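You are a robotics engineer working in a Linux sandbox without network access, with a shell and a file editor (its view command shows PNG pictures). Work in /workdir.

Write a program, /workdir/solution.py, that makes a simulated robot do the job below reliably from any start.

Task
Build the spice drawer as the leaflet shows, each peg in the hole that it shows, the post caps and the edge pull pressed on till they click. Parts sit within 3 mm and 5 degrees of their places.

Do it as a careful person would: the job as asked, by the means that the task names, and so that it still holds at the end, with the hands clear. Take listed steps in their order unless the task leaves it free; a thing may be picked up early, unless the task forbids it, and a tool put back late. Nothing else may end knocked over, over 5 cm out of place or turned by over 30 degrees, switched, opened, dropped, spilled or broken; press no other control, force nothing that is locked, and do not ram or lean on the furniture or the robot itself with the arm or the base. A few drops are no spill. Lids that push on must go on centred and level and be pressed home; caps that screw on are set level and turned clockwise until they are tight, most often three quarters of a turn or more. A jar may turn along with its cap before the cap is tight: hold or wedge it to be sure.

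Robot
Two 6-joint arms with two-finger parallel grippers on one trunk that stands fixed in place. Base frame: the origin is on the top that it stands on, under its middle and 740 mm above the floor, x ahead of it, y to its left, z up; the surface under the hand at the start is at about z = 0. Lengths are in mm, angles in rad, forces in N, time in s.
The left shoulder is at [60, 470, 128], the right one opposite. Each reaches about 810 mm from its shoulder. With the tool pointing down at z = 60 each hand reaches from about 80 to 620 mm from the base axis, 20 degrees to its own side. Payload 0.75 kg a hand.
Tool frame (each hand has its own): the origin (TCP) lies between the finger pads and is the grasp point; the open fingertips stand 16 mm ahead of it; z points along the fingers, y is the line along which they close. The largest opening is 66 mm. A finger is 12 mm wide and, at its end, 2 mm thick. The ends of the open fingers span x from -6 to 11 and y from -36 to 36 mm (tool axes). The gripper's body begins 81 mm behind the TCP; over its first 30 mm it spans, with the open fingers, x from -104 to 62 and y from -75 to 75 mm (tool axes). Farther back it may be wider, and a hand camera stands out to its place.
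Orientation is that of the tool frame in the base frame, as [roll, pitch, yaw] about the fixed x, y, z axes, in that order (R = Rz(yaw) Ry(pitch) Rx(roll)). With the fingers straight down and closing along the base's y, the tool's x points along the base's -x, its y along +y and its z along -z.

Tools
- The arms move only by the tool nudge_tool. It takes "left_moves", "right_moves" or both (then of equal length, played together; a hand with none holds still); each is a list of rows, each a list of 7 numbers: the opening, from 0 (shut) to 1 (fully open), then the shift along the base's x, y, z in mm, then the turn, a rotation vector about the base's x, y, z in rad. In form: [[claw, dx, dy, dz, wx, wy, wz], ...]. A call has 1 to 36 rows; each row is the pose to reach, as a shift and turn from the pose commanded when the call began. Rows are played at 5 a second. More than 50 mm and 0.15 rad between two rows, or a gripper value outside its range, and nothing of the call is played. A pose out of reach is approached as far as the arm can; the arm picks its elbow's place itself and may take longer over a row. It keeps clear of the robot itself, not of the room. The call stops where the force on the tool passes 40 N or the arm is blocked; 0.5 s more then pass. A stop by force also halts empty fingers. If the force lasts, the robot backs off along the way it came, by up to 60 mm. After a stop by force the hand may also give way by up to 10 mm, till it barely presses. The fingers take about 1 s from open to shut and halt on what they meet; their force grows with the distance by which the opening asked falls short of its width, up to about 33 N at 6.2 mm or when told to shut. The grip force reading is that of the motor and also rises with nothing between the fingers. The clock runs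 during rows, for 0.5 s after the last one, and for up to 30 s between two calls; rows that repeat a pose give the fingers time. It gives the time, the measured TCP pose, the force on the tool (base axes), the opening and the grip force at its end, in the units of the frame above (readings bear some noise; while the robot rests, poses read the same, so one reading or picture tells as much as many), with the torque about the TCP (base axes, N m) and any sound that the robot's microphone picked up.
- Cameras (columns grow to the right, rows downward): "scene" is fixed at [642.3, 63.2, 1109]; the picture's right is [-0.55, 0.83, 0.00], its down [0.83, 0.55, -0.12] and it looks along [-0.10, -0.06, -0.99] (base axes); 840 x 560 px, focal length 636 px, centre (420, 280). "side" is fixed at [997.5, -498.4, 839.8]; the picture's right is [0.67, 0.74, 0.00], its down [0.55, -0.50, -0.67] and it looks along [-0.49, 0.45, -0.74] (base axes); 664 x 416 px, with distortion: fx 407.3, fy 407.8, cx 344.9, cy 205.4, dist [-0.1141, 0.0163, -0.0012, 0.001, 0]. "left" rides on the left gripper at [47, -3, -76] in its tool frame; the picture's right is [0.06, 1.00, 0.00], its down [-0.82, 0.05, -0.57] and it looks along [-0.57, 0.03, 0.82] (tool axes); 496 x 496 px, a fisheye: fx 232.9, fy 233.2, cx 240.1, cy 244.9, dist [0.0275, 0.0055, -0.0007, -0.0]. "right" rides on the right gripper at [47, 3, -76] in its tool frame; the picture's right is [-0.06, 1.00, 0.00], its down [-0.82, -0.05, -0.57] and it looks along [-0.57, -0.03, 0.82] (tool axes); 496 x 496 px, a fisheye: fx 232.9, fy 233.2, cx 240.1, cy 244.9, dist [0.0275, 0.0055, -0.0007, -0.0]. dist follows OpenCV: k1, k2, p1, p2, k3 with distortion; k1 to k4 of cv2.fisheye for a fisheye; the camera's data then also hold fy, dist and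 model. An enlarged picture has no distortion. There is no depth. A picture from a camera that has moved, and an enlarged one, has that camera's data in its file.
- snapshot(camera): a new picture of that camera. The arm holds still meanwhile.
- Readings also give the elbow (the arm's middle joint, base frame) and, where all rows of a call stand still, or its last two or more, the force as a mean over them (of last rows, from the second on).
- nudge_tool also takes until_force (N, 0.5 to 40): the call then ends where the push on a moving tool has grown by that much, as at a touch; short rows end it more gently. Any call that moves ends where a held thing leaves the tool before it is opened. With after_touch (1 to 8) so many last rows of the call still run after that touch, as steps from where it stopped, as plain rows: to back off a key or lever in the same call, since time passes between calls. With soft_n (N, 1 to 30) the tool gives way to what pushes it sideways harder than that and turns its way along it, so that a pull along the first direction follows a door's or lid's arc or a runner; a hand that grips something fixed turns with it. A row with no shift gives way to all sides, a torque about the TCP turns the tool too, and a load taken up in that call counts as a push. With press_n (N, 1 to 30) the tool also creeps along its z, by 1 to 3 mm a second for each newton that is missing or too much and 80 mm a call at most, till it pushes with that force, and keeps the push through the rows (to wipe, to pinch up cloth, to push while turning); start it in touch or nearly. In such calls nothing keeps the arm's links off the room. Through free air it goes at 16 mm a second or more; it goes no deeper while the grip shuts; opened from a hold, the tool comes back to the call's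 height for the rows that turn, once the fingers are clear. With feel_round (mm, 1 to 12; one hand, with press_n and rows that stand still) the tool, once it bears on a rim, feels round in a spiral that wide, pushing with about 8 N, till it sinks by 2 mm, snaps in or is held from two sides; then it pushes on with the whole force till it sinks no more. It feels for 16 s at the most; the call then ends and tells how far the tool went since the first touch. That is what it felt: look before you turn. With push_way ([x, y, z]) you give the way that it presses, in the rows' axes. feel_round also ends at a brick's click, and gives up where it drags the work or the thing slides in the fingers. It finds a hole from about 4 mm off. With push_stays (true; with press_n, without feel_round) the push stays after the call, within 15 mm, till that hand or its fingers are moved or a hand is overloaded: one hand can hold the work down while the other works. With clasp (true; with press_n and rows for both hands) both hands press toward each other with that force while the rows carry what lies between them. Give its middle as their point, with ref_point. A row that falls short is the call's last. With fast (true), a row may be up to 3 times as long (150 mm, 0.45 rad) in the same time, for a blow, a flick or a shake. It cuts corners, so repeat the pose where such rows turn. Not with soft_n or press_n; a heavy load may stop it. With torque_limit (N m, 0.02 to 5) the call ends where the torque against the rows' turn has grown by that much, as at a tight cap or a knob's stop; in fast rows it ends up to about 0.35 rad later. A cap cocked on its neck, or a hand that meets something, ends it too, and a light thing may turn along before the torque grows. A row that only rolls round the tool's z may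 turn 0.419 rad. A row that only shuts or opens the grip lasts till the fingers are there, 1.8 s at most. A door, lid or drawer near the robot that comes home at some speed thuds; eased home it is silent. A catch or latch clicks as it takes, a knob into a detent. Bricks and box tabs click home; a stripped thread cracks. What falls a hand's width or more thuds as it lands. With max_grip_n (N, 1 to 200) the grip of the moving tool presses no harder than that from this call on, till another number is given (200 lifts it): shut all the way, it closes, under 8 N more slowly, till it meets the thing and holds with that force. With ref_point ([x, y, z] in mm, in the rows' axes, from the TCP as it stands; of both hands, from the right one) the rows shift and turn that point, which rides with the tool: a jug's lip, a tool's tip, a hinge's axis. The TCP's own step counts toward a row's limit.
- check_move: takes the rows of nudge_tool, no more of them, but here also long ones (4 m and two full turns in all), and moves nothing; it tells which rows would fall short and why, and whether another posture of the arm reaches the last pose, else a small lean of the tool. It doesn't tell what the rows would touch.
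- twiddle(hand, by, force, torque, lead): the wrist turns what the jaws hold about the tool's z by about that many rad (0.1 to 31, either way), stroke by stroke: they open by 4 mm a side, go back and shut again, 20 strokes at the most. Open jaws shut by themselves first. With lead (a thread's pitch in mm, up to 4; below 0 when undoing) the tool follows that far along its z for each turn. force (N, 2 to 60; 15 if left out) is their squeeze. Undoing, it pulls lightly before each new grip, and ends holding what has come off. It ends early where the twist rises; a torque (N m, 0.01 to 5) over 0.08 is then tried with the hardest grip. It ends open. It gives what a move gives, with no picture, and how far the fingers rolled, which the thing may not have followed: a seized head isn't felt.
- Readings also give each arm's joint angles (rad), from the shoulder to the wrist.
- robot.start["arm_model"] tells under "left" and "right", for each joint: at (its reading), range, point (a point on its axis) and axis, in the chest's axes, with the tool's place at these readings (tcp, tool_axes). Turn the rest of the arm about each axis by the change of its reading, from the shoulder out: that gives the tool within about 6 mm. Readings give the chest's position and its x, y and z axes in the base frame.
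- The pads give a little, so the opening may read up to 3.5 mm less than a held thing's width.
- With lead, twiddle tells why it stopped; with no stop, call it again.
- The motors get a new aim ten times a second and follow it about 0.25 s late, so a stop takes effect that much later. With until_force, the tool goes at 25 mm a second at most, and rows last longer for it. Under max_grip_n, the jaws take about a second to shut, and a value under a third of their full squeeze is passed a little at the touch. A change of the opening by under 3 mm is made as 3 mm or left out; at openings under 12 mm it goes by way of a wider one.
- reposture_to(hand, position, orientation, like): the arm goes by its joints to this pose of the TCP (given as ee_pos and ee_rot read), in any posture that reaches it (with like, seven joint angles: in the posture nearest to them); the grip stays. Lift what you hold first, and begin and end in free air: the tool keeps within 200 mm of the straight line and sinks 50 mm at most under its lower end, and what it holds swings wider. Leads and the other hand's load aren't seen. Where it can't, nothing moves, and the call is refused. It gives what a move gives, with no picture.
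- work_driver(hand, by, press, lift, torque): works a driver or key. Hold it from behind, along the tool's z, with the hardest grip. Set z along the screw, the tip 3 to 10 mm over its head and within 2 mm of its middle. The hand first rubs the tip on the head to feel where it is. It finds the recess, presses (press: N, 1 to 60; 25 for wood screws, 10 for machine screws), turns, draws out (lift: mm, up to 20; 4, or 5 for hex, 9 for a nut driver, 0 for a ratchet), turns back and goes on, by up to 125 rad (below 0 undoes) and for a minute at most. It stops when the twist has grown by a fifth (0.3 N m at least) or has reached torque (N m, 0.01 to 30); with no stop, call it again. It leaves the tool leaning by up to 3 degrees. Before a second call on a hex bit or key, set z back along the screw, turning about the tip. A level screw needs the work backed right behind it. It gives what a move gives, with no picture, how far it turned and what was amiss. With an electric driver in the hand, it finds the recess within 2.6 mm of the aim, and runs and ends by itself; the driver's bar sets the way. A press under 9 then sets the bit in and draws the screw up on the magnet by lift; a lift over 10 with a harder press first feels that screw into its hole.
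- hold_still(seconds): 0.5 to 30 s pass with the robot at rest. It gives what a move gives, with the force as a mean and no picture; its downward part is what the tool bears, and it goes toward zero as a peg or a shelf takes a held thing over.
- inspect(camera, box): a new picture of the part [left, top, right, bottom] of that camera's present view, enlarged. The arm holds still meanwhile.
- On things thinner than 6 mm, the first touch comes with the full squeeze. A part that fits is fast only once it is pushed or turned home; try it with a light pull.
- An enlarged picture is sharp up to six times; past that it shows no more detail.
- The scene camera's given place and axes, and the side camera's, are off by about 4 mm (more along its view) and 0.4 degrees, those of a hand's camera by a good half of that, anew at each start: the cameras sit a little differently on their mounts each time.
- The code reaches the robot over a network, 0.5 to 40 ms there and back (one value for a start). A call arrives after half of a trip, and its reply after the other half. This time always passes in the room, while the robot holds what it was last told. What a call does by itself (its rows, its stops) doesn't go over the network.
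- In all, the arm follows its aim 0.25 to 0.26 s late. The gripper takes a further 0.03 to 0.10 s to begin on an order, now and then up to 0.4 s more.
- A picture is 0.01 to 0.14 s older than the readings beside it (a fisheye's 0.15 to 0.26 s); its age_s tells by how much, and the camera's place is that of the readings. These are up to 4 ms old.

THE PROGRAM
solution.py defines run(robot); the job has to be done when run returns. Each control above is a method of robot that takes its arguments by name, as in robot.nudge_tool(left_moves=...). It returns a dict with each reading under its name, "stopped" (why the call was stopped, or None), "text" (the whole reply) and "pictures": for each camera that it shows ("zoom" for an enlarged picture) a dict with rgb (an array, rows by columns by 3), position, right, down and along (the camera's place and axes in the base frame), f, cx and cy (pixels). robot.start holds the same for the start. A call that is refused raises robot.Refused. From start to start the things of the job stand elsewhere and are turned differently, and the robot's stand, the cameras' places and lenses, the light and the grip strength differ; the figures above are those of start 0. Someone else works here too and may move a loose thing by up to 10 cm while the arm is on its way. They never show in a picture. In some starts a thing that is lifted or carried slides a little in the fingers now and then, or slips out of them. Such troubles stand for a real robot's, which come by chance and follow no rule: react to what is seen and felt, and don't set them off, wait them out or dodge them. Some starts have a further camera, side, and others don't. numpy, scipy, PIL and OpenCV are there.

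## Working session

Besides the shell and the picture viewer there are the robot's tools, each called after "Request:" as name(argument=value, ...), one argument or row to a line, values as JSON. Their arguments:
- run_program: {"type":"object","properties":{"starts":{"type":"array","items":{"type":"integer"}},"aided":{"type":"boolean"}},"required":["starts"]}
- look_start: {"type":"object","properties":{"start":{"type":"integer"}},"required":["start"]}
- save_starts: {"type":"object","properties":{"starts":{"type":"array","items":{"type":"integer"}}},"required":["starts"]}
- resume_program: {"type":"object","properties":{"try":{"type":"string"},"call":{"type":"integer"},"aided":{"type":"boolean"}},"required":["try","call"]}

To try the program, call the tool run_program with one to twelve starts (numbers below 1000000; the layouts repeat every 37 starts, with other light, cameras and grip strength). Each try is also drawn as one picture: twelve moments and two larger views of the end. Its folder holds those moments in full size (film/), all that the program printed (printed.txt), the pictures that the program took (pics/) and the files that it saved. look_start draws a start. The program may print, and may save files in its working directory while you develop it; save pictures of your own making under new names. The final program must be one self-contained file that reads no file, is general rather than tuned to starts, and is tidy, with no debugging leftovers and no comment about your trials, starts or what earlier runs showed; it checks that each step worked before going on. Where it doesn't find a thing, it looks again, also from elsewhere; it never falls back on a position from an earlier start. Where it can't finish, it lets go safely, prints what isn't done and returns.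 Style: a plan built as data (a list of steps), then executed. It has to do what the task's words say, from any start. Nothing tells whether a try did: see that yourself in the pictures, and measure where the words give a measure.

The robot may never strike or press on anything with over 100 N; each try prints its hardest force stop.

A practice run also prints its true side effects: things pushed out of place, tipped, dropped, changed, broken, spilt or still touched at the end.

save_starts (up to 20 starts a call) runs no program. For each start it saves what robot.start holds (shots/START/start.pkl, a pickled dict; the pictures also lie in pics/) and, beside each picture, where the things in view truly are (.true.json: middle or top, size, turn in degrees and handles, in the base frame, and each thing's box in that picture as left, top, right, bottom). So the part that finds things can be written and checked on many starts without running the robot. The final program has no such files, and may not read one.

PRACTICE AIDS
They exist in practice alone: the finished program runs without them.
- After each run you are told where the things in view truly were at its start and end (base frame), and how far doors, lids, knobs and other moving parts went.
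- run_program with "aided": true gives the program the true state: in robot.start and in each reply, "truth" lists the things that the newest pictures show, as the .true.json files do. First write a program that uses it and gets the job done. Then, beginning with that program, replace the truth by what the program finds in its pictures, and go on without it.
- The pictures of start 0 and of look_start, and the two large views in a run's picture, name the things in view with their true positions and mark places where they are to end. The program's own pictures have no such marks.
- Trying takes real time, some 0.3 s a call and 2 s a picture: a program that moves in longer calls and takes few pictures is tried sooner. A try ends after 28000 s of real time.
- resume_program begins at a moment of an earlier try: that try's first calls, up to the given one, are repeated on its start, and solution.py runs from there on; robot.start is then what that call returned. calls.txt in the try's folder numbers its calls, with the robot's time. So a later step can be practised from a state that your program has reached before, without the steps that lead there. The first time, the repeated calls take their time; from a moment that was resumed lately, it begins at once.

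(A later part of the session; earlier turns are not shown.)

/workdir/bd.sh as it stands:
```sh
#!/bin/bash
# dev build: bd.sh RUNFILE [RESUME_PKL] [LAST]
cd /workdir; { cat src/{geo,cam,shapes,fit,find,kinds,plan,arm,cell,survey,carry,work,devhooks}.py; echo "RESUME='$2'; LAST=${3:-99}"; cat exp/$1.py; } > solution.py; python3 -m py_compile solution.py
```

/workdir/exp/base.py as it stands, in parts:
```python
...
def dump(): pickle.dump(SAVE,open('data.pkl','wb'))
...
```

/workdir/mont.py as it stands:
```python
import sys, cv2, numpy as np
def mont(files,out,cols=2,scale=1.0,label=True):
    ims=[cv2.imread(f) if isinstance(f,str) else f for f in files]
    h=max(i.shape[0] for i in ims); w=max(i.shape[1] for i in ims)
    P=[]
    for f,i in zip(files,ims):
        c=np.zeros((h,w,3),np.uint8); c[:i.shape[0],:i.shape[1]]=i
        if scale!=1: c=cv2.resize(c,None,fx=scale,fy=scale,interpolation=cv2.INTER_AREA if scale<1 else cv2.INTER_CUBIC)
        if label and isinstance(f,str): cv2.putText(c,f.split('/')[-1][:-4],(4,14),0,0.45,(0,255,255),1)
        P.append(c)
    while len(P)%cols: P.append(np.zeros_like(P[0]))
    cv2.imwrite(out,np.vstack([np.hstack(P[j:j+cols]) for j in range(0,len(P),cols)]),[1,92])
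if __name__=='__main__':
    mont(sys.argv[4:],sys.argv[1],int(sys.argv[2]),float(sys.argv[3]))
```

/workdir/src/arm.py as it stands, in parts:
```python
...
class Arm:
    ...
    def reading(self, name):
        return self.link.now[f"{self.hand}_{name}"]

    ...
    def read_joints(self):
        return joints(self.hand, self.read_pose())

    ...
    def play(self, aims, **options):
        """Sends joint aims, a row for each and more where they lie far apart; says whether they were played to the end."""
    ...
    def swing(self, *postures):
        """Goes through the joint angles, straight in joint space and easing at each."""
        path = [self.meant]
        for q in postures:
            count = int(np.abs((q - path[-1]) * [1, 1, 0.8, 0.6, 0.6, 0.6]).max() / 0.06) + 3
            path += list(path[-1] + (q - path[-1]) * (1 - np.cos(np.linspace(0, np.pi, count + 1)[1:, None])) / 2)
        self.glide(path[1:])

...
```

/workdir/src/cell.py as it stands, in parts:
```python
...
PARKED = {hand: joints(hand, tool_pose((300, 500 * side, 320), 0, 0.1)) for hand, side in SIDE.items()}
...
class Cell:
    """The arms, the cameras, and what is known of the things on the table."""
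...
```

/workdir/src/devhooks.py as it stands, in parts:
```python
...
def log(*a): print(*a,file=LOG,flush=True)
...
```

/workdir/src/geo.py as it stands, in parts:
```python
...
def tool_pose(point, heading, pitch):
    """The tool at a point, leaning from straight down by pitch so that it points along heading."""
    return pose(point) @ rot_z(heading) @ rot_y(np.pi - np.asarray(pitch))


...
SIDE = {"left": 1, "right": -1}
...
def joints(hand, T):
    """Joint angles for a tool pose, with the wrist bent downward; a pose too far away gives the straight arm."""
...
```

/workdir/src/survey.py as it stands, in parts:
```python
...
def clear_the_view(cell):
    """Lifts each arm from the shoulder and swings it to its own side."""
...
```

```bash
cd /workdir && cat src/kinds.py src/shapes.py
```

```text
# ---------------------------------------------------------------- the hand and the ways to hold each kind of part

FINGER_SLICES = (0, 5, 11, 19, 32, 55, 97)
HAND_BODY = [box(-20, 33, -75, 75, -112, -81), box(36, 64, -18, 18, -100, -74), box(-104, -60, -25, 25, -145, -85),
             box(-30, 35, -40, 40, -225, -112)]
LINKS = [Shape(boxes, spacing=1e3) for boxes in ([square(22, 0, 300), box(-30, 80, -52, 52, 270, 330)],
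                                                 [box(-25, 25, -50, 50, -25, 55), box(-20, 20, -27, 27, 55, 200)], [box(-25, 25, -40, 40, -110, 22)])]
HAND_CAMERA = np.array([47.0, 0.0, -76.0])
PAD = np.array([(x, 0, z) for x in (-5, -2.5, 0, 2.5, 5) for z in np.arange(-5, 16, 2.5)])
PAD_MIDDLE = at(0, 0, 6)
OPEN_FINGERS = Lines([line for s in (-1, 1) for line in [((8, s * 36.6, 15), (14.7, s * 46.2, -14)), ((-4.4, s * 34.3, 14), (-11.8, s * 34.3, -30)),
                                                         ((-3, s * 34.1, 16), (5, s * 32.5, 16))]])


def finger_boxes(opening, closing=None):
    """The two tapering fingers in the tool's frame; with closing, all the room that they sweep as they shut to that width."""
    inner = (opening if closing is None else closing) / 2
    return [box(-6 - 0.145 * far, 6 + 0.3 * far, s * inner, s * (opening / 2 + min(2.5 + 0.33 * far, 26)), 16 - far, 16 - near)
            for s in (-1, 1) for near, far in zip(FINGER_SLICES, FINGER_SLICES[1:])]


def hand_blocks(opening, closing=None, margin=4.0):
    return Blocks.joined([Blocks.of(finger_boxes(opening, closing)), Blocks.of(HAND_BODY, margin)])


def link_poses(hand, q):
    _, upper, elbow, fore, _, _ = arm_frames(hand, q)
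    return upper @ rot_y(-ELBOW_SET), elbow, fore


def link_blocks(hand, q):
    return Blocks.joined([shape.blocks.at(T) for shape, T in zip(LINKS, link_poses(hand, q))])


@dataclass
class Faces:
    """Two opposite faces to grip: the middle plane (x and z of frame), its outline, and where on it the pads may lie."""
    frame: np.ndarray
    width: float
    outline: tuple
    xs: tuple
    zs: tuple
    least_cover: float = 0.55


class Kind:
    """A kind of thing: its shape and colour, the turns that leave it the same, its grips, and the noses that go in first."""

    def __init__(self, name, shape, colour=None, faces=(), turns=1, lever=40.0, noses=((0, 0, -15),), margin=0.0):
        self.name, self.shape, self.colour, self.faces, self.lever, self.margin = name, shape, colour, faces, lever, margin
        self.turns, self.noses = rot_z(np.arange(turns) * 2 * np.pi / turns), np.array(noses, float)
        self._grips = None

    def blindness(self):
        """A cost for each grip with which the hand's camera can't see past the fingers to any of the noses."""
        back = inv(self.grips[0])
        rays = self.noses @ back[:, :3, :3].transpose(0, 2, 1) + back[:, None, :3, 3] - HAND_CAMERA
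        angle = np.arctan2(-rays[..., 0], rays[..., 2]) / DEG
        return 2 * (ramp(angle, 15, 27) + ramp(angle, -12, -24)).min(1)

    @property
    def grips(self):
        """Tool poses in the part's frame, with the width of each grip and a cost for its weakness."""
        if self._grips is None:
            self._grips = [np.concatenate(column) for column in zip(*map(self._grips_on, self.faces))]
        return self._grips

    def _grips_on(self, faces):
        x, z, angle, roll = (a.ravel() for a in np.meshgrid(faces.xs, faces.zs, np.arange(-180, 180, 7.5) * DEG, (0, np.pi)))
        G = pose(np.c_[x, 0 * x, z]) @ rot_y(angle) @ rot_z(roll) @ inv(PAD_MIDDLE)
        P = G[:, None, :3, 3] + PAD @ G[:, :3, :3].transpose(0, 2, 1)
        x0, x1, z0, z1 = faces.outline
        cover = ((P[..., 0] > x0) & (P[..., 0] < x1) & (P[..., 2] > z0) & (P[..., 2] < z1)).mean(1)
        G, cover = faces.frame @ G[cover >= faces.least_cover], cover[cover >= faces.least_cover]
        hand = hand_blocks(faces.width + 20, faces.width + 1.6)
        hand.half = hand.half + [2, 0, 0]
        free = hand.at(G).clearance(self.shape.blocks, 1.0) > 0
        off_centre = norm((G @ PAD_MIDDLE)[:, :3, 3] - self.shape.middle)
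        return G[free], np.full(free.sum(), faces.width), (2 * (1 - cover) ** 2 + (off_centre / self.lever) ** 2)[free]


def panel_kind(name, shape, colour, turns=1, thickness=6.0, more=()):
    length, height = shape.boxes[0, 1, [0, 2]]
    xs = np.arange(-12 * ((length - 14) // 12), length - 13, 12)
    return Kind(name, shape, colour, [Faces(SAME, thickness, (-length, length, 0, height), xs, (height - 20, height - 13, height - 7, 12)), *more],
                turns, lever=60.0, noses=[(-length, 0, 0), (length, 0, 0)])


QUARTER = rot_z(np.pi / 2)
PEG_KIND = Kind("peg", PEG, "green", [Faces(SAME, 18, (-9, 9, 0, 55), [0], range(10, 51, 8), 0.7)], turns=24)
POST_KIND = Kind("post", POST, "grey", [Faces(F, 22, (-11, 11, 0, 80), [0], range(12, 73, 10), 0.8) for F in (SAME, QUARTER)], lever=50.0)
CAP_KIND = Kind("cap", CAP, "black", [Faces(SAME, 27.6, (-13.8, 13.8, -7.8, 3.8), np.arange(-16, 17, 2), (2, 4, 6), 0.25)], turns=4, lever=25.0,
                noses=[(0, 0, -25)])
PULL_KIND = Kind("edge pull", PULL, "brass", [Faces(at(9.6, 0) @ QUARTER, 42, (-40, 40, -5, 2.5), range(-32, 33, 8), (0, 2, 4), 0.25)],
                 noses=[(0, -40, -15), (0, 40, -15)])
FRONT_KIND = panel_kind("oak front panel", FRONT, "oak", thickness=16.0,
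                        more=[Faces(at(0, 10.5) @ QUARTER, 15, (-2.5, 2.5, 0, RIB_HEIGHT), (8.5, 9.5), (27, 35, 43), 0.1)])
BACK_KIND = panel_kind("back panel", BACK, "grey")
RIBBED_KIND = panel_kind("ribbed side panel", RIBBED, "grey")
PLAIN_KIND = panel_kind("plain side panel", PLAIN, "grey", turns=2)
LONG_KIND = panel_kind("long divider", LONG, "yellow")
SHORT_KIND = panel_kind("short divider", SHORT, "yellow", turns=2)
RIBBED_KINDS = (FRONT_KIND, BACK_KIND, RIBBED_KIND, LONG_KIND)
BOTTOM_KIND, TRAY_KIND, RACK_KIND = Kind("drawer bottom", BOTTOM), Kind("tray", TRAY), Kind("rack", RACK)
LEAFLET_KIND = Kind("leaflet", LEAFLET, "grey", margin=8.0)


# ---------------------------------------------------------------- shapes

def box(x0, x1, y0, y1, z0, z1):
    return [[min(x0, x1), min(y0, y1), min(z0, z1)], [max(x0, x1), max(y0, y1), max(z0, z1)]]


def square(half, z0, z1, x=0.0, y=0.0):
    return box(x - half, x + half, y - half, y + half, z0, z1)


def corners_of(b):
    return np.array([(x, y, z) for x in np.array(b)[:, 0] for y in np.array(b)[:, 1] for z in np.array(b)[:, 2]])


class Blocks:
    """Boxes in space, for clearance: their poses (in a stack of n, or stacks of such) and half sizes."""

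    def __init__(self, T, half):
        self.T, self.half = T, half

    @classmethod
    def of(cls, boxes, margin=0.0):
        boxes = np.array(boxes, float).reshape(-1, 2, 3)
        return cls(pose(boxes.mean(1)), (boxes[:, 1] - boxes[:, 0]) / 2 + margin)

    @classmethod
    def joined(cls, parts):
        return cls(np.concatenate([p.T for p in parts], -3), np.concatenate([p.half for p in parts]))

    def at(self, T, margin=0.0):
        return Blocks(T[..., None, :, :] @ self.T, self.half + margin)

    def clearance(self, fixed, most=10.0):
        """For each stack, the least distance to the fixed blocks (a lower bound, counted up to most)."""
        stacks = self.T.reshape((-1, len(self.half), 4, 4))
        least, back, radius = np.full(len(stacks), most), inv(fixed.T), norm(self.half)
        for first in range(0, len(stacks), 200):
            T = stacks[first:first + 200]
            centres = (T[..., :, 3].reshape(-1, 4) @ back[:, :3].reshape(-1, 4).T).reshape(len(T), len(radius), -1, 3)
            k, i, j = np.nonzero(norm(np.maximum(np.abs(centres) - fixed.half, 0)) < radius[:, None] + most)
            R, t, a, b = back[j, :3, :3] @ T[k, i, :3, :3], centres[k, i, j], fixed.half[j], self.half[i]
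            A, one, two = np.abs(R), [1, 2, 0], [2, 0, 1]
            faces = np.maximum((np.abs(t) - a - (A * b[:, None]).sum(2)).max(1),
                               (np.abs((R * t[..., None]).sum(1)) - b - (A * a[..., None]).sum(1)).max(1))
            edges = (np.abs(t[:, two, None] * R[:, one] - t[:, one, None] * R[:, two]) - a[:, one, None] * A[:, two]
                     - a[:, two, None] * A[:, one] - b[:, None, one] * A[..., two] - b[:, None, two] * A[..., one] - 1e-3)
            np.minimum.at(least, first + k, np.maximum(faces, (edges / np.sqrt(1 + 1e-9 - R ** 2)).max((1, 2))))
        return least.reshape(self.T.shape[:-3])


class Shape:
    """A solid of boxes and upright rods (radius, z0, z1), with round (x, y, z, r) and square (x, y, z, half) holes."""

    def __init__(self, boxes=(), rods=(), round_holes=(), square_holes=(), spacing=1.0, floor=-np.inf):
        self.boxes, self.rods = np.array(boxes, float).reshape(-1, 2, 3), list(rods)
        self.spacing, self.floor = spacing, floor
        lines = [self._box_edges()]
        for x, y, z, r in list(round_holes) + [(0, 0, z, r) for r, z0, z1 in rods for z in (z0, z1)]:
            a = np.arange(0, 2 * np.pi, min(spacing / r, 0.4))
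            lines.append((np.c_[x + r * np.cos(a), y + r * np.sin(a), z + 0 * a], np.c_[-np.sin(a), np.cos(a), 0 * a]))
        for x, y, z, h in square_holes:
            t = np.linspace(-0.8 * h, 0.8 * h, max(5, int(2 * h / spacing)))
            for k in range(4):
                R = rot_z(k * np.pi / 2)[:3, :3]
                lines.append((np.c_[t, h + 0 * t, 0 * t] @ R.T + [x, y, z], np.tile(R[:, 0], (len(t), 1))))
        P, D = (np.vstack(p) for p in zip(*lines))
        self.points, self.directions = P[P[:, 2] > floor], D[P[:, 2] > floor]
        solids = np.array(list(self.boxes) + [square(r, z0, z1) for r, z0, z1 in rods])
        self.blocks, self.bounds = Blocks.of(solids), np.array([solids.min((0, 1)), solids.max((0, 1))])
        ring = np.exp(1j * np.arange(12) * np.pi / 6)
        self.hulls = [corners_of(b) for b in self.boxes]
        self.hulls += [np.array([(r * p.real, r * p.imag, z) for p in ring for z in (z0, z1)]) for r, z0, z1 in rods]
        self.corners, self.middle = np.vstack(self.hulls), self.bounds.mean(0)

    def contains(self, P):
        inside = ((P[:, None] > self.boxes[:, 0]) & (P[:, None] < self.boxes[:, 1])).all(2).any(1)
        for r, z0, z1 in self.rods:
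            inside |= (np.hypot(P[:, 0], P[:, 1]) < r) & (P[:, 2] > z0) & (P[:, 2] < z1)
        return inside

    def _box_edges(self):
        points, directions, E = [np.zeros((0, 3))], [np.zeros((0, 3))], np.eye(3)
        for corners in self.boxes:
            for k in range(3):
                i, j = (k + 1) % 3, (k + 2) % 3
                count = max(1, int((corners[1, k] - corners[0, k]) / self.spacing))
                t = corners[0, k] + (np.arange(count) + 0.5) / count * (corners[1, k] - corners[0, k])
                for a in corners[:, i]:
                    for b in corners[:, j]:
                        P = t[:, None] * E[k] + a * E[i] + b * E[j]
                        filled = sum(self.contains(P + 0.02 * (s * E[i] + u * E[j])).astype(int) for s in (-1, 1) for u in (-1, 1))
                        points.append(P[filled == 1])
                        directions.append(np.tile(E[k], ((filled == 1).sum(), 1)))
        return np.vstack(points), np.vstack(directions)

    def edges(self, eye):
        """Points on the edges, and on the rods' outlines as seen from eye, with their directions and spacing."""
        P, D = [self.points], [self.directions]
        for r, z0, z1 in self.rods:
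            z = np.arange(max(z0, self.floor) + 0.5, z1, self.spacing)
            spread = np.arccos(min(1.0, r / max(np.hypot(eye[0], eye[1]), 1e-6)))
            for a in np.arctan2(eye[1], eye[0]) + np.array([-spread, spread]):
                P.append(np.c_[r * np.cos(a) + 0 * z, r * np.sin(a) + 0 * z, z])
                D.append(np.tile(UP, (len(z), 1)))
        return np.vstack(P), np.vstack(D), np.full(sum(map(len, P)), self.spacing)

    def hides(self, eye, P):
        """Which points the shape hides from eye."""
        d = P - eye
        d[np.abs(d) < 1e-9] = 1e-9
        hidden = np.zeros(len(P), bool)

        def crosses(boxes, d):
            a, b = (boxes[None, :, 0] + 0.03 - eye) / d[:, None], (boxes[None, :, 1] - 0.03 - eye) / d[:, None]
            return (np.maximum(np.minimum(a, b).max(2), 0) < np.minimum(np.maximum(a, b).min(2), 1)).any(1)

        near = crosses(self.bounds[None], d)
        d = d[near]
        if len(d):
            hit = crosses(self.boxes, d) if len(self.boxes) else np.zeros(len(d), bool)
            for r, z0, z1 in self.rods:
                a, b = (d[:, :2] ** 2).sum(1), d[:, :2] @ eye[:2]
                root = np.sqrt(np.maximum(b * b - a * (eye[:2] @ eye[:2] - (r - 0.05) ** 2), 0))
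                s, u = (z0 + 0.03 - eye[2]) / d[:, 2], (z1 - 0.03 - eye[2]) / d[:, 2]
                hit |= np.maximum((-b - root) / a, np.maximum(np.minimum(s, u), 0)) < np.minimum((-b + root) / a, np.minimum(np.maximum(s, u), 1))
            hidden[near] = hit
        return hidden


class Group:
    """Shapes that move as one, each at its pose in the group's frame."""

    def __init__(self, members):
        self.members = [(shape, T, inv(T)) for shape, T in members]
        self.hulls = [apply(T, hull) for shape, T in members for hull in shape.hulls]
        self.corners = np.vstack(self.hulls)
        self.middle = (self.corners.min(0) + self.corners.max(0)) / 2

    def edges(self, eye):
        parts = [(T, *shape.edges(apply(back, eye))) for shape, T, back in self.members]
        return (np.vstack([apply(T, P) for T, P, _, _ in parts]), np.vstack([D @ T[:3, :3].T for T, _, D, _ in parts]),
                np.concatenate([spacing for _, _, _, spacing in parts]))

    def hides(self, eye, P):
        return np.any([shape.hides(apply(back, eye), apply(back, P)) for shape, _, back in self.members], 0)


class Lines:
    """Straight edges that hide nothing."""

    def __init__(self, segments):
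        self.points = np.vstack([np.linspace(a, b, int(norm(np.subtract(b, a)) / 0.5)) for a, b in segments])
        self.directions = np.vstack([np.tile(unit(np.subtract(b, a)), (int(norm(np.subtract(b, a)) / 0.5), 1)) for a, b in segments])

    def edges(self, eye):
        return self.points, self.directions, np.full(len(self.points), 0.5)

    def hides(self, eye, P):
        return np.zeros(len(P), bool)


def panel(length, height, ribs=()):
    return Shape([box(-length / 2, length / 2, -3, 3, 0, height)] + rib_pairs(ribs, 3))


def rib_pairs(places, face):
    return [box(x + d - 2, x + d + 2, face, face + 5, 0.5, RIB_HEIGHT) for x in places for d in (-5.5, 5.5)]


RIB_HEIGHT, POST_HEIGHT, NOTCH_HEIGHT = 52.0, 80.0, 67.5
BOARD_TOP, TRAY_TOP, RACK_TOP = 22.0, 19.0, 9.0
SOCKETS = [(x, y) for x in (-108, 108) for y in (-128, 128)]
HOLES = [(x, y) for x in (-66, -22, 22, 66) for y in (30, 64, 98)]
TRAY_ROW = (-81, -27, 27, 81)
RACK_SLOTS = [(-150, 8.7)] + [(x, 3.6) for x in (-100, -50, 0, 50, 100)]

BOTTOM = Shape([box(-120, 120, -140, 140, -14, 0)], round_holes=[(x, y, 0, 4.75) for x, y in HOLES],
               square_holes=[(x, y, 0, 6.3) for x, y in SOCKETS], floor=-0.5)
TRAY = Shape([box(-135, 135, -110, 110, -14, 0)], round_holes=[(-30, y, 0, 4.75) for y in TRAY_ROW], floor=-0.5)
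RACK = Shape([box(-175, 125, -110, 110, -9, 0)] + [box(x + s * half, x + s * (half + 8), y - 19.6, y + 19.6, 0, 19.6)
                                                    for x, half in RACK_SLOTS for y in (-75, 75) for s in (-1, 1)], floor=-0.5)
LEAFLET = Shape([box(-3, 0, -210, 210, 0, 300)], spacing=2.0)
PEG = Shape(rods=[(9, 0, 53.7), (7.6, 53.7, 55), (4.5, -11.6, 0)], spacing=0.5)
POST = Shape([box(-5, 11, -11, 5, 0, 80), box(-11, -5, -11, -3.5, 0, 80), box(-11, -3.5, 3.5, 11, 0, 80), box(3.5, 11, 5, 11, 0, 80),
              square(5.7, -13.7, 0)], spacing=0.5)
CAP = Shape([square(13.8, -7.8, 3.8)], spacing=0.5)
PULL = Shape([box(-11.4, 30.6, -40, 40, 0, 2.5), box(-11.4, -8.4, -40, 40, -9, 0), box(8.4, 11.4, -40, 40, -9, 0),
              box(27.6, 30.6, -40, 40, -5, 0)], spacing=0.5)
FRONT = Shape([box(-116.5, 116.5, -8, 8, 0, NOTCH_HEIGHT), box(-116.5, -41, -8, 8, NOTCH_HEIGHT, 70), box(41, 116.5, -8, 8, NOTCH_HEIGHT, 70),
               box(-122.5, 122.5, -3, 3, 0, 65)] + rib_pairs([0], 8))
BACK, RIBBED, PLAIN = panel(245, 70, [0]), panel(205, 70, [-35, 35]), panel(205, 70)
LONG, SHORT = panel(204, 54, [-37.5, 32.5]), panel(121, 54)
```

```bash
cd /workdir && cat src/fit.py src/survey.py
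```

```text
# ---------------------------------------------------------------- fitting shapes to pictures

class Body:
    """A shape at a pose. sigma, if given, frees the pose in a fit: its spread along and about the axes of pivot."""

    def __init__(self, shape, T, sigma=None, used=True, pivot=SAME, riding=False):
        self.shape, self.T, self.used, self.pivot, self.riding = shape, squared_up(T), used, squared_up(pivot), riding
        self.sigma = None if sigma is None else np.r_[sigma[:3], np.array(sigma[3:]) * DEG]
        self.score, self.count, self.spread = 0.0, 0, None

    def moved(self, d):
        return squared_up(self.T @ self.pivot @ small_pose(d) @ inv(self.pivot))

    def offset(self, start):
        return as_vector(inv(start @ self.pivot) @ self.T @ self.pivot)


class Sight:
    """Pictures from one camera pose and the bodies in them. A riding body's pose is in the camera's frame."""

    def __init__(self, views, camera, bodies):
        self.views, self.camera, self.bodies = views, camera, bodies

    def in_camera(self, body):
        return body.T if body.riding else inv(self.camera.T) @ body.T

    def outline(self, body, view, spacing=4.0):
        """The body's edge points that this view should show, and their directions, in the body's frame."""
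        C = self.in_camera(body)
        P, D, pitch = body.shape.edges(inv(C)[:3, 3])
        X = apply(C, P)
        uv = view.project(X)
        along = np.linalg.norm(view.project(X + 0.5 * D @ C[:3, :3].T) - uv, axis=1) * 2
        keep = view.inside(uv, 4) & (X[:, 2] > 10) & (along * np.linalg.norm(X, axis=1) > 0.15 * view.f)
        keep &= (np.arange(len(P)) * 0.618034) % 1 < along * pitch / spacing
        P, D, X = P[keep], D[keep], X[keep]
        seen = np.ones(len(P), bool)
        for other in self.bodies:
            B = inv(self.in_camera(other))
            if seen.any():
                seen[seen] = ~other.shape.hides(B[:3, 3], apply(B, X[seen]))
        return P[seen], D[seen]

    def normals(self, body, view, P, D):
        C = self.in_camera(body)
        X = apply(C, P)
        uv = view.project(X)
        t = view.project(X + 0.2 * D @ C[:3, :3].T) - uv
        t /= np.maximum(np.linalg.norm(t, axis=1, keepdims=True), 1e-9)
        return X, uv, np.c_[-t[:, 1], t[:, 0]]

    @staticmethod
    def steps(view, uv, n, reach):
        """For each point the three clearest steps in colour across its edge: offsets in pixels and strengths."""
        s = np.arange(-reach - 2, reach + 2.1, 0.5 if reach < 5 else 1.0)
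        t = np.c_[n[:, 1], -n[:, 0]]
        spots = uv[:, None, None] + s[None, :, None, None] * n[:, None, None] + np.array([-2, 0, 2])[None, None, :, None] * t[:, None, None]
        profile = sample(view.smooth(0.9), spots).mean(2)
        k = int(round(1 / (s[1] - s[0])))
        g = np.linalg.norm(profile[:, 2 * k:] - profile[:, :-2 * k], axis=2)
        a, b, c = g[:, :-2], g[:, 1:-1], g[:, 2:]
        peak = np.where((b > a) & (b >= c), b, 0)
        place = s[k + 1:-k - 1] + (s[1] - s[0]) * 0.5 * (a - c) / np.minimum(a - 2 * b + c, -1e-9) * (peak > 0)
        best = np.argsort(-peak, 1)[:, :3]
        return np.take_along_axis(place, best, 1), np.take_along_axis(peak, best, 1)

    def refine(self, reaches=(10, 6, 3, 2), starts=None):
        """Moves the free poses till the edges lie on the steps in the pictures; gives the share that does."""
        free = [b for b in [self.camera] + self.bodies if b.sigma is not None]
        starts = starts or [b.T.copy() for b in free]
        slot = {id(b): slice(6 * i, 6 * i + 6) for i, b in enumerate(free)}
        used = [b for b in self.bodies if b.used]
        prior = np.concatenate([1 / b.sigma ** 2 for b in free]) if free else np.zeros(0)
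        H = np.diag(prior)
        for reach in reaches:
            matches = []
            for body in used:
                for view in self.views:
                    P, D = self.outline(body, view)
                    if len(P):
                        _, uv, n = self.normals(body, view, P, D)
                        matches.append((body, view, P, uv, n) + self.steps(view, uv, n, reach))
            for width in (0.6 * reach, 0.45 * reach, 0.35 * reach) if free else ():
                H = np.diag(prior)
                g = -prior * np.concatenate([b.offset(s) for b, s in zip(free, starts)])
                for body, view, P, uv, n, place, strength in matches:
                    C = self.in_camera(body)
                    X = apply(C, P)
                    now = view.project(X)
                    miss = place - ((now - uv) * n).sum(1)[:, None]
                    like = np.clip((strength - FAINT) / (CLEAR - FAINT), 0, 1) * (1 + np.minimum(strength, 0.3)) / (1 + (miss / width) ** 2) ** 2
                    pick = like.argmax(1)[:, None]
                    w, r = np.take_along_axis(like, pick, 1)[:, 0] / EDGE_NOISE ** 2, np.take_along_axis(miss, pick, 1)[:, 0]
                    G = np.stack([((view.project(X + 0.05 * e) - now) * n).sum(1) / 0.05 for e in np.eye(3)], 1)
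                    J = np.zeros((len(P), len(prior)))
                    if id(body) in slot:
                        A = G @ (C @ body.pivot)[:3, :3]
                        J[:, slot[id(body)]] = np.c_[A, np.cross(apply(inv(body.pivot), P), A)]
                    if id(self.camera) in slot and not body.riding:
                        J[:, slot[id(self.camera)]] = -np.c_[G, np.cross(X, G)]
                    H += (J.T * w) @ J
                    g += (J.T * w) @ r
                step = np.linalg.solve(H, g)
                for b in free:
                    b.T = b.moved(step[slot[id(b)]])
        covariance = np.linalg.inv(H) if free else None
        for b in free:
            b.spread = covariance[slot[id(b)], slot[id(b)]]
        return self.rate()

    def rate(self):
        """Gives each body the share of its edge points that lie on a step, and returns that share over all."""
        good = total = 0
        for body in [b for b in self.bodies if b.used]:
            hits = np.zeros(0)
            for view in self.views:
                P, D = self.outline(body, view)
                if len(P):
                    place, strength = self.steps(view, *self.normals(body, view, P, D)[1:], 3)
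                    hits = np.r_[hits, (np.clip((strength - FAINT) / (CLEAR - FAINT), 0, 1) * np.exp(-(place / 1.5) ** 2)).max(1)]
            body.score, body.count = (hits.mean() if len(hits) else 0.0), len(hits)
            good, total = good + hits.sum(), total + len(hits)
        return good / max(total, 1)

    def search(self, mover, offsets, view, bodies, slack=2, keep=3, apart=1.0):
        """The few poses of mover, out of many offsets from its pose, at which the bodies' edges lie best on the picture's."""
        X, bins = [], []
        for body in bodies:
            P, D = self.outline(body, view, 6.0)
            x, _, n = self.normals(body, view, P, D)
            X.append(x)
            bins.append(np.round(np.arctan2(n[:, 1], n[:, 0]) / (np.pi / 8)).astype(int) % 8)
        X, bins = np.vstack(X), np.concatenate(bins)
        if len(X) < 8:
            return []
        some = np.linspace(0, len(X) - 1, min(len(X), 260)).astype(int)
        X, bins, maps = X[some], bins[some], edge_maps(view, slack)
        R, t = Rotation.from_rotvec(offsets[:, 3:]).as_matrix(), offsets[:, :3]
        F = mover.pivot if mover is self.camera else self.in_camera(mover) @ mover.pivot
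        Y = apply(inv(F), X)
        score = np.zeros(len(offsets))
        for i in range(0, len(offsets), 1500):
            r, d = R[i:i + 1500], t[i:i + 1500, None]
            Z = (Y - d) @ r if mover is self.camera else Y @ r.transpose(0, 2, 1) + d
            uv = np.round(view.project(apply(F, Z))).astype(int)
            value = maps[bins, np.clip(uv[..., 1], 0, view.height - 1), np.clip(uv[..., 0], 0, view.width - 1)]
            score[i:i + 1500] = np.where(view.inside(uv), value, 0.15).mean(1)
        scale = np.maximum(np.abs(offsets).max(0), 1e-9)
        score *= 1 - 0.08 * ((offsets / scale) ** 2).max(1)
        found, centre = [], view.project(X[::10])
        for i in np.argsort(-score)[:300]:
            Z = (Y[::10] - t[i]) @ R[i] if mover is self.camera else Y[::10] @ R[i].T + t[i]
            flow = view.project(apply(F, Z)) - centre
            if all(np.abs(flow - other).max() > apart * (3 * slack + 2) for _, other in found):
                found.append((mover.moved(offsets[i]), flow))
                if len(found) == keep:
                    break
        return [T for T, _ in found]

    def best_of(self, mover, poses, reaches=(8, 4, 2)):
        """Refines from each of the poses for mover and keeps the best outcome."""
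        free = [b for b in [self.camera] + self.bodies if b.sigma is not None]
        starts, best = [b.T.copy() for b in free], None
        for T in poses or [mover.T]:
            for b, s in zip(free, starts):
                b.T = s.copy()
            mover.T = T.copy()
            share = self.refine(reaches, starts)
            if best is None or share > best[0]:
                best = share, [(b.T, b.spread) for b in free]
        for b, (T, spread) in zip(free, best[1]):
            b.T, b.spread = T, spread
        self.rate()
        return best[0]

    def only(self, mover, bodies, poses):
        """As best_of, but freeing the mover alone and going by these bodies alone; its own pose is tried too."""
        everything = [self.camera] + self.bodies
        before = [(b.sigma, b.used) for b in everything]
        for b in everything:
            b.sigma, b.used = b.sigma if b is mover else None, b in bodies
        share = self.best_of(mover, poses + [mover.T], (5, 3, 2))
        for b, state in zip(everything, before):
            b.sigma, b.used = state
        return share


FAINT, CLEAR, EDGE_NOISE = 0.02, 0.07, 2.0


def edge_maps(view, slack):
    """For eight directions, how clear an edge facing that way is within slack pixels of each pixel."""
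    key = ("edges", slack)
    if key not in view.cache:
        image = view.smooth(1.1)
        gx, gy = cv2.Sobel(image, cv2.CV_32F, 1, 0, ksize=1), cv2.Sobel(image, cv2.CV_32F, 0, 1, ksize=1)
        xx, xy, yy = (gx * gx).sum(2), (gx * gy).sum(2), (gy * gy).sum(2)
        disc = cv2.getStructuringElement(cv2.MORPH_ELLIPSE, (2 * slack + 1, 2 * slack + 1))
        maps = []
        for a in np.arange(8) * np.pi / 8:
            c, s = np.float32(np.cos(a)), np.float32(np.sin(a))
            across = np.sqrt(np.maximum(c * c * xx + 2 * c * s * xy + s * s * yy, 0))
            along = np.sqrt(np.maximum(s * s * xx - 2 * c * s * xy + c * c * yy, 0))
            clear = np.clip((across - 2 * along - FAINT) / (1.5 * CLEAR), 0, 1)
            maps.append(cv2.GaussianBlur(cv2.dilate(clear, disc), (0, 0), 0.4 * slack + 0.3))
        view.cache[key] = np.array(maps)
    return view.cache[key]


def offset_grid(*axes):
    """All offsets on a grid; each axis is 0 or (reach, step), in mm for the first three and degrees for the rest."""
    ticks = [np.zeros(1) if a == 0 else np.arange(-np.ceil(a[0] / a[1]), np.ceil(a[0] / a[1]) + 0.5) * a[1] for a in axes]
    return np.stack(np.meshgrid(*ticks), -1).reshape(-1, 6) * [1, 1, 1, DEG, DEG, DEG]


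# ---------------------------------------------------------------- taking stock

LEAFLET_LEAN = rot_y(-29.5 * DEG)
IN_RACK = [(BACK_KIND, at(-100, 0, 0, -90)), (RIBBED_KIND, at(-50, 0, 0, -90)), (PLAIN_KIND, at(0, 0, 0, 90)), (LONG_KIND, at(50, 0, 0, 90)),
           (SHORT_KIND, at(100, -75, 0, 90)), (SHORT_KIND, at(100, 75, 0, 90)), (FRONT_KIND, at(-150, 0, 0, 90))]
ON_TRAY = ([(CAP_KIND, at(40, y, 7.8)) for y in TRAY_ROW] + [(POST_KIND, at(-100, y)) for y in TRAY_ROW]
           + [(PULL_KIND, at(103.5, 0, 12))] + [(PEG_KIND, at(-30, y)) for y in TRAY_ROW])
RESTS = {PEG_KIND: [at(0, 0, 12)],
         FRONT_KIND: [SAME, at(0, 0, 8) @ rot_x(np.pi / 2)]}
ON_A_TOP = (8, 8, 0.3, 0.1, 0.1, 3)


def clear_the_view(cell):
    """Lifts each arm from the shoulder and swings it to its own side."""
    for arm in cell.arms.values():
        q = arm.read_joints()
        reach = norm(arm.T[:2, 3] - SHOULDER[arm.hand][:2])
        arm.swing(q - [0, max(0.02, (350 - arm.T[2, 3]) / reach), 0, 0, 0, 0], PARKED[arm.hand])
        arm.renew_aim()


def find_board(cell):
    """Finds the drawer bottom, and sets the scene camera's pose right by it."""
    view = cell.link.picture("scene")
    board = Body(BOTTOM, spot_board(view, cell.scene)[0], (20, 20, 0.01, 0.01, 0.01, 5))
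    Sight([view], Body(None, cell.scene), [board]).refine((5, 3))
    camera = Body(None, cell.scene, (4, 4, 8, 0.4, 0.4, 0.4))
    if Sight([cell.link.close_up("scene", cell.scene, apply(board.T, BOTTOM.corners))], camera, [board]).refine((12, 6, 3, 2)) < SEEN:
        raise Trouble("the drawer bottom wasn't found")
    cell.scene, cell.board, cell.wood = camera.T, cell.add(BOTTOM_KIND, board.T), wood_tint(view, camera.T, board.T)
    return view


def unexplained(cell, view, colour):
    """How much each pixel looks like the colour, leaving out the known parts and the leaflet."""
    known = np.zeros((view.height, view.width), np.uint8)
    for thing in cell.things:
        if thing.kind.colour:
            paint(known, view, cell.scene, thing.kind.shape, thing.T)
    return likeness(view.tint - cell.wood, colour) * (1 - cv2.dilate(known, np.ones((3, 3))))


def best_fit(cell, shape, poses, sigma, pivot=SAME):
    """Of rough poses of a shape, the one that fits a close-up best, as a body."""
    bodies = []
    for T in poses:
        view = cell.link.close_up("scene", cell.scene, apply(T, shape.corners), 4.0)
        sight, _ = cell.sight([view], Body(None, cell.scene), {})
        bodies.append(Body(shape, T, sigma, pivot=pivot if pivot is not None else inv(T) @ pose(apply(T, shape.middle))))
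        sight.bodies.append(bodies[-1])
        sight.best_of(bodies[-1], sight.search(bodies[-1], offset_grid((9, 1), (9, 1), 0, 0, 0, (4, 1)), view, bodies[-1:], slack=3))
        shown('fit', sight, {None: bodies[-1]}, [None])  #dev
    return max(bodies, key=lambda body: body.score, default=Body(shape, SAME))


def read_leaflet(cell, view):
    """Finds the leaflet and gives the holes that it shows for the pegs."""
    rough = spot(view, cell.scene, unexplained(cell, view, "grey"), LEAFLET, turned([LEAFLET_LEAN], range(-15, 16, 3)), 2)
    sheet = best_fit(cell, LEAFLET, [T for _, T in rough], (15, 15, 0.5, 0.2, 1, 3), inv(LEAFLET_LEAN))
    cell.add(LEAFLET_KIND, sheet.T)
    drawing = apply(sheet.T, [(0, y, z) for y in (70, 185) for z in (0, 100)])
    holes = read_drawing(cell.link.close_up("scene", cell.scene, drawing), cell.scene, sheet.T)
    if holes is None:
        raise Trouble("the leaflet couldn't be read")
    return holes


def find_holder(cell, view, kind, top, places, marks):
    """Finds the rack or the tray by the first few parts on it, and then checks each of its places for a part."""
    group = Group([(k.shape, T) for k, T in places[:marks]])
    rough = spot(view, cell.scene, unexplained(cell, view, places[0][0].colour), group, turned([at(0, 0, top)], range(-24, 25, 3)), 3)
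    body = best_fit(cell, Group([(group, SAME), (kind.shape, SAME)]), [T for score, T in rough if score > 0.7 * rough[0][0]], ON_A_TOP, None)
    if body.score < SEEN:
        raise Trouble(f"the {kind.name} wasn't found")
    holder = cell.add(kind, body.T)
    parts = [cell.add(k, body.T @ T) for k, T in places]
    bodies = cell.from_above({part: (1.5, 1.5, 0.3, 1.5, 1.5, 1) for part in parts}, [holder])
    for part in parts:
        if bodies[part].score > SEEN:
            part.put(bodies[part].T)
        else:
            cell.things.remove(part)


def turn_about_if_wrong(cell, part, views, camera, arm=None):
    """Turns a ribbed panel end for end in the mind if the pictures clearly show its ribs so; says whether they did."""
    ribs = Shape([b for b in part.kind.shape.boxes if b[1, 2] == RIB_HEIGHT])
    middle = apply(part.T, part.kind.shape.middle * (1, 0, 1))
    ways, evidence = [part.T, turned_about(part.T, middle, np.pi * max(part.T[:3, 1:3].T, key=lambda axis: abs(axis[2])))], []
    for T in ways:
        part.put(T)
        sight, _ = cell.sight(views, Body(None, camera), {}, arm=arm)
        sight.bodies.append(Body(ribs, T, (0.5, 0.5, 0.5, 0.1, 0.1, 0.1)))
        sight.refine((5, 3))
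        evidence.append((sight.bodies[-1].score - 0.3) * sight.bodies[-1].count)
    log('  ribs', part.kind.name, np.array(evidence))  #dev
    wrong = evidence[1] > evidence[0] + 10
    part.put(ways[int(wrong)])
    return wrong


def hunt(cell, view, kind):
    """Looks all over the table for one more part of a kind, in each way that it can rest; gives it, or None."""
    stances = turned(RESTS[kind], range(0, 180, 4) if kind is not PEG_KIND else [0])
    rough = spot(view, cell.scene, unexplained(cell, view, kind.colour), kind.shape, stances, 4)
    poses = [T for score, T in rough if score > max(0.15, 0.7 * rough[0][0])]
    body = best_fit(cell, kind.shape, poses, (8, 8, 1, 3, 3, 4), None)
    if body.score < SEEN:
        return None
    ray = apply(body.T, kind.shape.middle) - cell.scene[:3, 3]
    part = cell.add(kind, shifted(body.T, -ray / ray[2] * apply(body.T, kind.shape.corners)[:, 2].min()))
    if kind in RIBBED_KINDS:
        turn_about_if_wrong(cell, part, [cell.link.close_up("scene", cell.scene, [apply(part.T, kind.shape.middle)], 5.0)], cell.scene)
    return part


def calibrate(cell, arm):
    """Has a hand look at its own fingers and at the drawer bottom from a few sides, to learn where it truly is."""
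    side = SIDE[arm.hand]
    for offset, heading, pitch in [((10, 110, 190), -0.6, 0.45), ((-30, 60, 140), -1.4, 0.6), ((40, 110, 120), -0.3, 0.8), ((20, 60, 110), -0.9, 0.75)]:
        T = tool_pose(cell.board.T[:3, 3] + np.multiply(offset, (1, side, 1)), side * heading, pitch)
        while joints(arm.hand, T)[2] < 0.95:
            T = shifted(T, (-5, 5 * side, 0))
        cell.travel(arm, T)
        view = cell.link.picture(arm.hand)
        if not arm.sightings:
            mount, fingers = Body(None, arm.mount, (2.3, 2.3, 2.3, 0.1, 0.1, 0.1)), Body(OPEN_FINGERS, SAME)
            sight = Sight([view], mount, [fingers])
            if sight.best_of(mount, sight.search(mount, offset_grid((6, 0.7), (6, 0.7), (6, 1.5), 0, 0, 0), view, [fingers], slack=1), (4, 3, 2)) > 0.7:
                log('mount', as_vector(inv(arm.mount) @ mount.T), fingers.score)  #dev
                arm.mount = mount.T
        camera = Body(None, arm.camera, (15, 15, 15, 4, 4, 4))
        sight, bodies = cell.sight([view], camera, {}, [t for t in cell.things if t.kind in (BOTTOM_KIND, TRAY_KIND, PEG_KIND)], arm)
        seen = [b for b in bodies.values() if b.used]
        grid = offset_grid(0, 0, (8, 8), (4, 0.7), (4, 0.7), (3, 1)) if arm.sightings else offset_grid(0, 0, (15, 15), (11, 1), (11, 1), (8, 2))
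        share = sight.best_of(camera, sight.search(camera, grid, view, seen, slack=3, keep=3 if arm.sightings else 8) + [camera.T], (12, 8, 4, 2))
        shown('cal', sight, bodies, [])  #dev
        if share > 0.5:
            before = arm.camera  #dev
            arm.learn(camera.T, camera.spread)
            log('  cal %.2f' % share, vec(inv(before) @ camera.T), vec(inv(arm.camera) @ camera.T))  #dev
    if len(arm.sightings) < 2:
        raise Trouble(f"the {arm.hand} hand couldn't make out the drawer bottom")
    cell.park(arm)


def take_stock(cell):
    """Finds everything on the table and calibrates the arms; gives the holes for the pegs."""
    clear_the_view(cell)
    view = find_board(cell)
    holes = read_leaflet(cell, view)
    find_holder(cell, view, RACK_KIND, RACK_TOP, IN_RACK, 3)
    find_holder(cell, view, TRAY_KIND, TRAY_TOP, ON_TRAY, 4)
    for kind, count in ((FRONT_KIND, 1), (PEG_KIND, 4)):
        for _ in range(count - sum(t.kind is kind for t in cell.things)):
            hunt(cell, view, kind)
    for arm in cell.arms.values():
        calibrate(cell, arm)
    return holes
```

View /workdir/runs/020_start0/film.png

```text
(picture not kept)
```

```bash
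cd /workdir && ls exp runs && head -c 600 runs/020_start0/calls.txt && grep -c . runs/020_start0/calls.txt && grep -l -i "hyster\|deadband\|friction" exp/* ; cat dev.py | head -40; cat last py
```

```text
exp:
base.py
e1.py
e2.py
e3.py
e4.py
e5.py
e6.py
e7.py
e8.py
e9.py
run.py
s1.py

runs:
003_start5
004_start5
005_start2
005_start5
006_start2
007_start2
008_start2
009_start2
010_start2
011_start2
012_start2
013_start2
014_start2
015_start2
016_start2
017_start2
018_start0
018_start1
018_start13
018_start20
018_start21
018_start23
018_start29
018_start3
018_start35
018_start36
018_start4
018_start8
019_start6
020_start0
1 5.4 s nudge_tool
2 6.1 s reposture_to
3 12.4 s nudge_tool
4 13.2 s reposture_to
5 13.2 s snapshot
6 13.4 s inspect
7 15.8 s inspect
8 16.1 s inspect
9 16.3 s inspect
10 18.2 s inspect
11 18.6 s inspect
12 19.1 s inspect
13 19.9 s inspect
14 20.2 s inspect
15 20.5 s inspect
16 20.7 s inspect
17 21.1 s inspect
18 21.3 s inspect
19 21.5 s inspect
20 26.8 s nudge_tool
21 26.8 s snapshot
22 30.9 s nudge_tool
23 30.9 s snapshot
24 36.0 s nudge_tool
25 36.0 s snapshot
26 39.9 s nudge_tool
27 39.9 s snapshot
28 45.9 s nudge_tool
29 50.6 s nudge_tool
30 50.6 s snapshot
31 54.9 s nudge_tool
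32 54.9 s 195
import os, json, pickle, glob, sys
for _f in ['geo','cam','shapes','fit','find','kinds','plan']:
    if os.path.exists(f'/workdir/src/{_f}.py'): exec(compile(open(f'/workdir/src/{_f}.py').read(),f'/workdir/src/{_f}.py','exec'))
from mont import mont
np.set_printoptions(precision=2, suppress=True, linewidth=170)
def loadpic(f):
    p=json.load(open(f[:-4]+'.json')); p['rgb']=cv2.imread(f)[...,::-1].copy(); return p
def bgr(x): return np.ascontiguousarray(x[...,::-1])
def grid_plan(view,cam,frame,x0,x1,y0,y1,z,res,step=10):
    xs=np.arange(x0,x1,res); ys=np.arange(y0,y1,res)
    im=bgr(plan_view(view,cam,frame,xs,ys,z)[0])
    for x in np.arange(np.ceil(x0/step)*step,x1,step):
        r=int(round((x-x0)/res)); im[r,::4]=(255,255,0); cv2.putText(im,'%d'%x,(0,r),0,.35,(0,0,255),1)
    for y in np.arange(np.ceil(y0/step)*step,y1,step):
        c=int(round((y-y0)/res)); im[::4,c]=(255,255,0); cv2.putText(im,'%d'%y,(c,10),0,.35,(0,0,255),1)
    return im
def overlay(sight,view,scale=1,dots=True):
    im=bgr(view.rgb)
    if scale!=1: im=cv2.resize(im,None,fx=scale,fy=scale,interpolation=cv2.INTER_CUBIC)
    for b in sight.bodies:
        if not b.used: continue
        P,D=sight.outline(b,view,5/scale)
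        if not len(P): continue
        _,uv,n=sight.normals(b,view,P,D); pl,st=sight.steps(view,uv,n,3)
        ok=((st>FAINT*1.5)&(np.abs(pl)<1.3)).any(1)
        for p,o in zip(uv,ok):
            q=np.round((p+.5)*scale-.5).astype(int)
            if 0<=q[0]<im.shape[1] and 0<=q[1]<im.shape[0]: im[q[1],q[0]:q[0]+2]=im[q[1]:q[1]+2,q[0]][:1]=(0,255,0) if o else (255,0,255)
    return im
def mkview(d):
    v=View.__new__(View); v.__dict__.update(d); v.cache={}; return v
def load(run=None):
    run=run or sorted(glob.glob('/workdir/runs/*/data.pkl'))[-1][:-9]
    if not os.path.isdir(run): run=glob.glob(f'/workdir/runs/{run}_*')[0]
    S=pickle.load(open(run+'/data.pkl','rb'))
    for s in S:
        if 'view' in s: s['view']=mkview(s['view'])
    return S
def sheet(ims,out='v/a.jpg',cols=3,labels=None):
    h=max(i.shape[0] for i in ims); w=max(i.shape[1] for i in ims); rows=-(-len(ims)//cols)
#!/bin/bash
ls -d /workdir/runs/*/ | tail -${1:-1}
#!/bin/bash
cd /workdir; PYTHONPATH=/workdir:$PYTHONPATH exec python3 "$@"
```

```bash
cd /workdir && cat > exp/f1.py <<'EOF'

def run(robot):
    out=[]
    try:
        cell=Cell(robot); clear_the_view(cell)
        for hand,side in SIDE.items():
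            arm=cell.arms[hand]
            for P,h,p in (((430,150,200),-0.6,0.4),((520,20,200),-0.9,1.0)):
                q=joints(hand,tool_pose(np.multiply(P,(1,side,1)),h*side,p))
                arm.swing(q); a0=arm.aim.copy(); rec=[]
                seq=[0,4,8,12,16,20,24,28,24,20,16,12,8,4,0,-4,-8,-12,-16,-20,-24,-20,-16,-12,-8,-4,0,4,8,9,10,11,12,13,14,14,14]
                for s in seq:
                    arm.play([a0+s*1e-3*np.array([1,1,-1,1,1,1])]); rec.append((arm.aim.copy(),arm.read_joints(),np.array(arm.reading('joint angles'))))
                out.append((hand,a0,rec))
            arm.swing(PARKED[hand])
    except Exception: log(traceback.format_exc())
    pickle.dump(out,open('f.pkl','wb'))
EOF
./bd.sh f1
```

```text
(no output)
```

Request:
run_program(
  starts=[0,5],
)

```text
start 0: the program ran to its end; ended at 145 s after 158 calls; force stops 0; side effects: none; picture: runs/021_start0/film.png
truly, at the start (base frame, mm): drawer bottom middle [489.0, -21.0, 11.0], turned 89.0 degrees; corner post middle [401.0, 197.0, 52.0], turned 91.0 degrees; corner post middle [401.0, 251.0, 52.0], turned 91.0 degrees; corner post middle [401.0, 305.0, 52.0], turned 91.0 degrees; corner post middle [400.0, 359.0, 52.0], turned 91.0 degrees; jar peg middle [304.0, 250.0, 34.0], turned 107.0 degrees; jar peg middle [471.0, 251.0, 41.0], turned 90.0 degrees; jar peg middle [471.0, 305.0, 41.0], turned 90.0 degrees; jar peg middle [619.0, 429.0, 34.0], turned -92.0 degrees; short divider middle [625.0, -410.0, 36.0], turned 90.0 degrees; short divider middle [625.0, -260.0, 36.0], turned 90.0 degrees; long divider middle [572.0, -335.0, 36.0], turned 90.0 degrees; plain side panel middle [525.0, -335.0, 44.0], turned 90.0 degrees;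 ribbed side panel middle [477.0, -335.0, 44.0], turned 90.0 degrees; back panel middle [427.0, -335.0, 44.0], turned 90.0 degrees; oak front panel middle [372.0, -335.0, 44.0], turned 90.0 degrees
truly, at the end (base frame, mm): drawer bottom middle [489.0, -21.0, 11.0], turned 89.0 degrees; corner post middle [401.0, 197.0, 52.0], turned 91.0 degrees; corner post middle [401.0, 251.0, 52.0], turned 91.0 degrees; corner post middle [401.0, 305.0, 52.0], turned 91.0 degrees; corner post middle [400.0, 359.0, 52.0], turned 91.0 degrees; jar peg middle [304.0, 250.0, 34.0], turned 107.0 degrees; jar peg middle [471.0, 251.0, 41.0], turned 90.0 degrees; jar peg middle [471.0, 305.0, 41.0], turned 90.0 degrees; jar peg middle [619.0, 429.0, 34.0], turned -92.0 degrees; short divider middle [625.0, -410.0, 36.0], turned 90.0 degrees; short divider middle [625.0, -260.0, 36.0], turned 90.0 degrees; long divider middle [572.0, -335.0, 36.0], turned 90.0 degrees; plain side panel middle [525.0, -335.0, 44.0], turned 90.0 degrees; ribbed side panel middle [477.0, -335.0, 44.0], turned 90.0 degrees; back panel middle [427.0, -335.0, 44.0], turned 90.0 degrees; oak front panel middle [372.0, -335.0, 44.0], turned 90.0 degrees

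start 5: the program ran to its end; ended at 147 s after 158 calls; force stops 0; side effects: none; picture: runs/021_start5/film.png
truly, at the start (base frame, mm): drawer bottom middle [499.0, -16.0, 11.0], turned 93.0 degrees; corner post middle [409.0, 199.0, 52.0], turned 91.0 degrees; corner post middle [408.0, 253.0, 52.0], turned 91.0 degrees; corner post middle [408.0, 307.0, 52.0], turned 91.0 degrees; corner post middle [407.0, 361.0, 52.0], turned 91.0 degrees; jar peg middle [671.0, -71.0, 34.0], turned -95.0 degrees; jar peg middle [478.0, 254.0, 41.0], turned 91.0 degrees; jar peg middle [478.0, 308.0, 41.0], turned 91.0 degrees; jar peg middle [360.0, 448.0, 34.0], turned -54.0 degrees; short divider middle [625.0, -410.0, 36.0], turned 90.0 degrees; short divider middle [625.0, -260.0, 36.0], turned 90.0 degrees; long divider middle [572.0, -335.0, 36.0], turned 90.0 degrees; plain side panel middle [525.0, -335.0, 44.0], turned 90.0 degrees; ribbed side panel middle [477.0, -335.0, 44.0], turned 90.0 degrees; back panel middle [427.0, -335.0, 44.0], turned 90.0 degrees; oak front panel middle [372.0, -335.0, 44.0], turned 90.0 degrees
truly, at the end (base frame, mm): drawer bottom middle [499.0, -16.0, 11.0], turned 93.0 degrees; corner post middle [409.0, 199.0, 52.0], turned 91.0 degrees; corner post middle [408.0, 253.0, 52.0], turned 91.0 degrees; corner post middle [408.0, 307.0, 52.0], turned 91.0 degrees; corner post middle [407.0, 361.0, 52.0], turned 91.0 degrees; jar peg middle [671.0, -71.0, 34.0], turned -95.0 degrees; jar peg middle [478.0, 254.0, 41.0], turned 91.0 degrees; jar peg middle [478.0, 308.0, 41.0], turned 91.0 degrees; jar peg middle [360.0, 448.0, 34.0], turned -54.0 degrees; short divider middle [625.0, -410.0, 36.0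], turned 90.0 degrees; short divider middle [625.0, -260.0, 36.0], turned 90.0 degrees; long divider middle [572.0, -335.0, 36.0], turned 90.0 degrees; plain side panel middle [525.0, -335.0, 44.0], turned 90.0 degrees; ribbed side panel middle [477.0, -335.0, 44.0], turned 90.0 degrees; back panel middle [427.0, -335.0, 44.0], turned 90.0 degrees; oak front panel middle [372.0, -335.0, 44.0], turned 90.0 degrees
```

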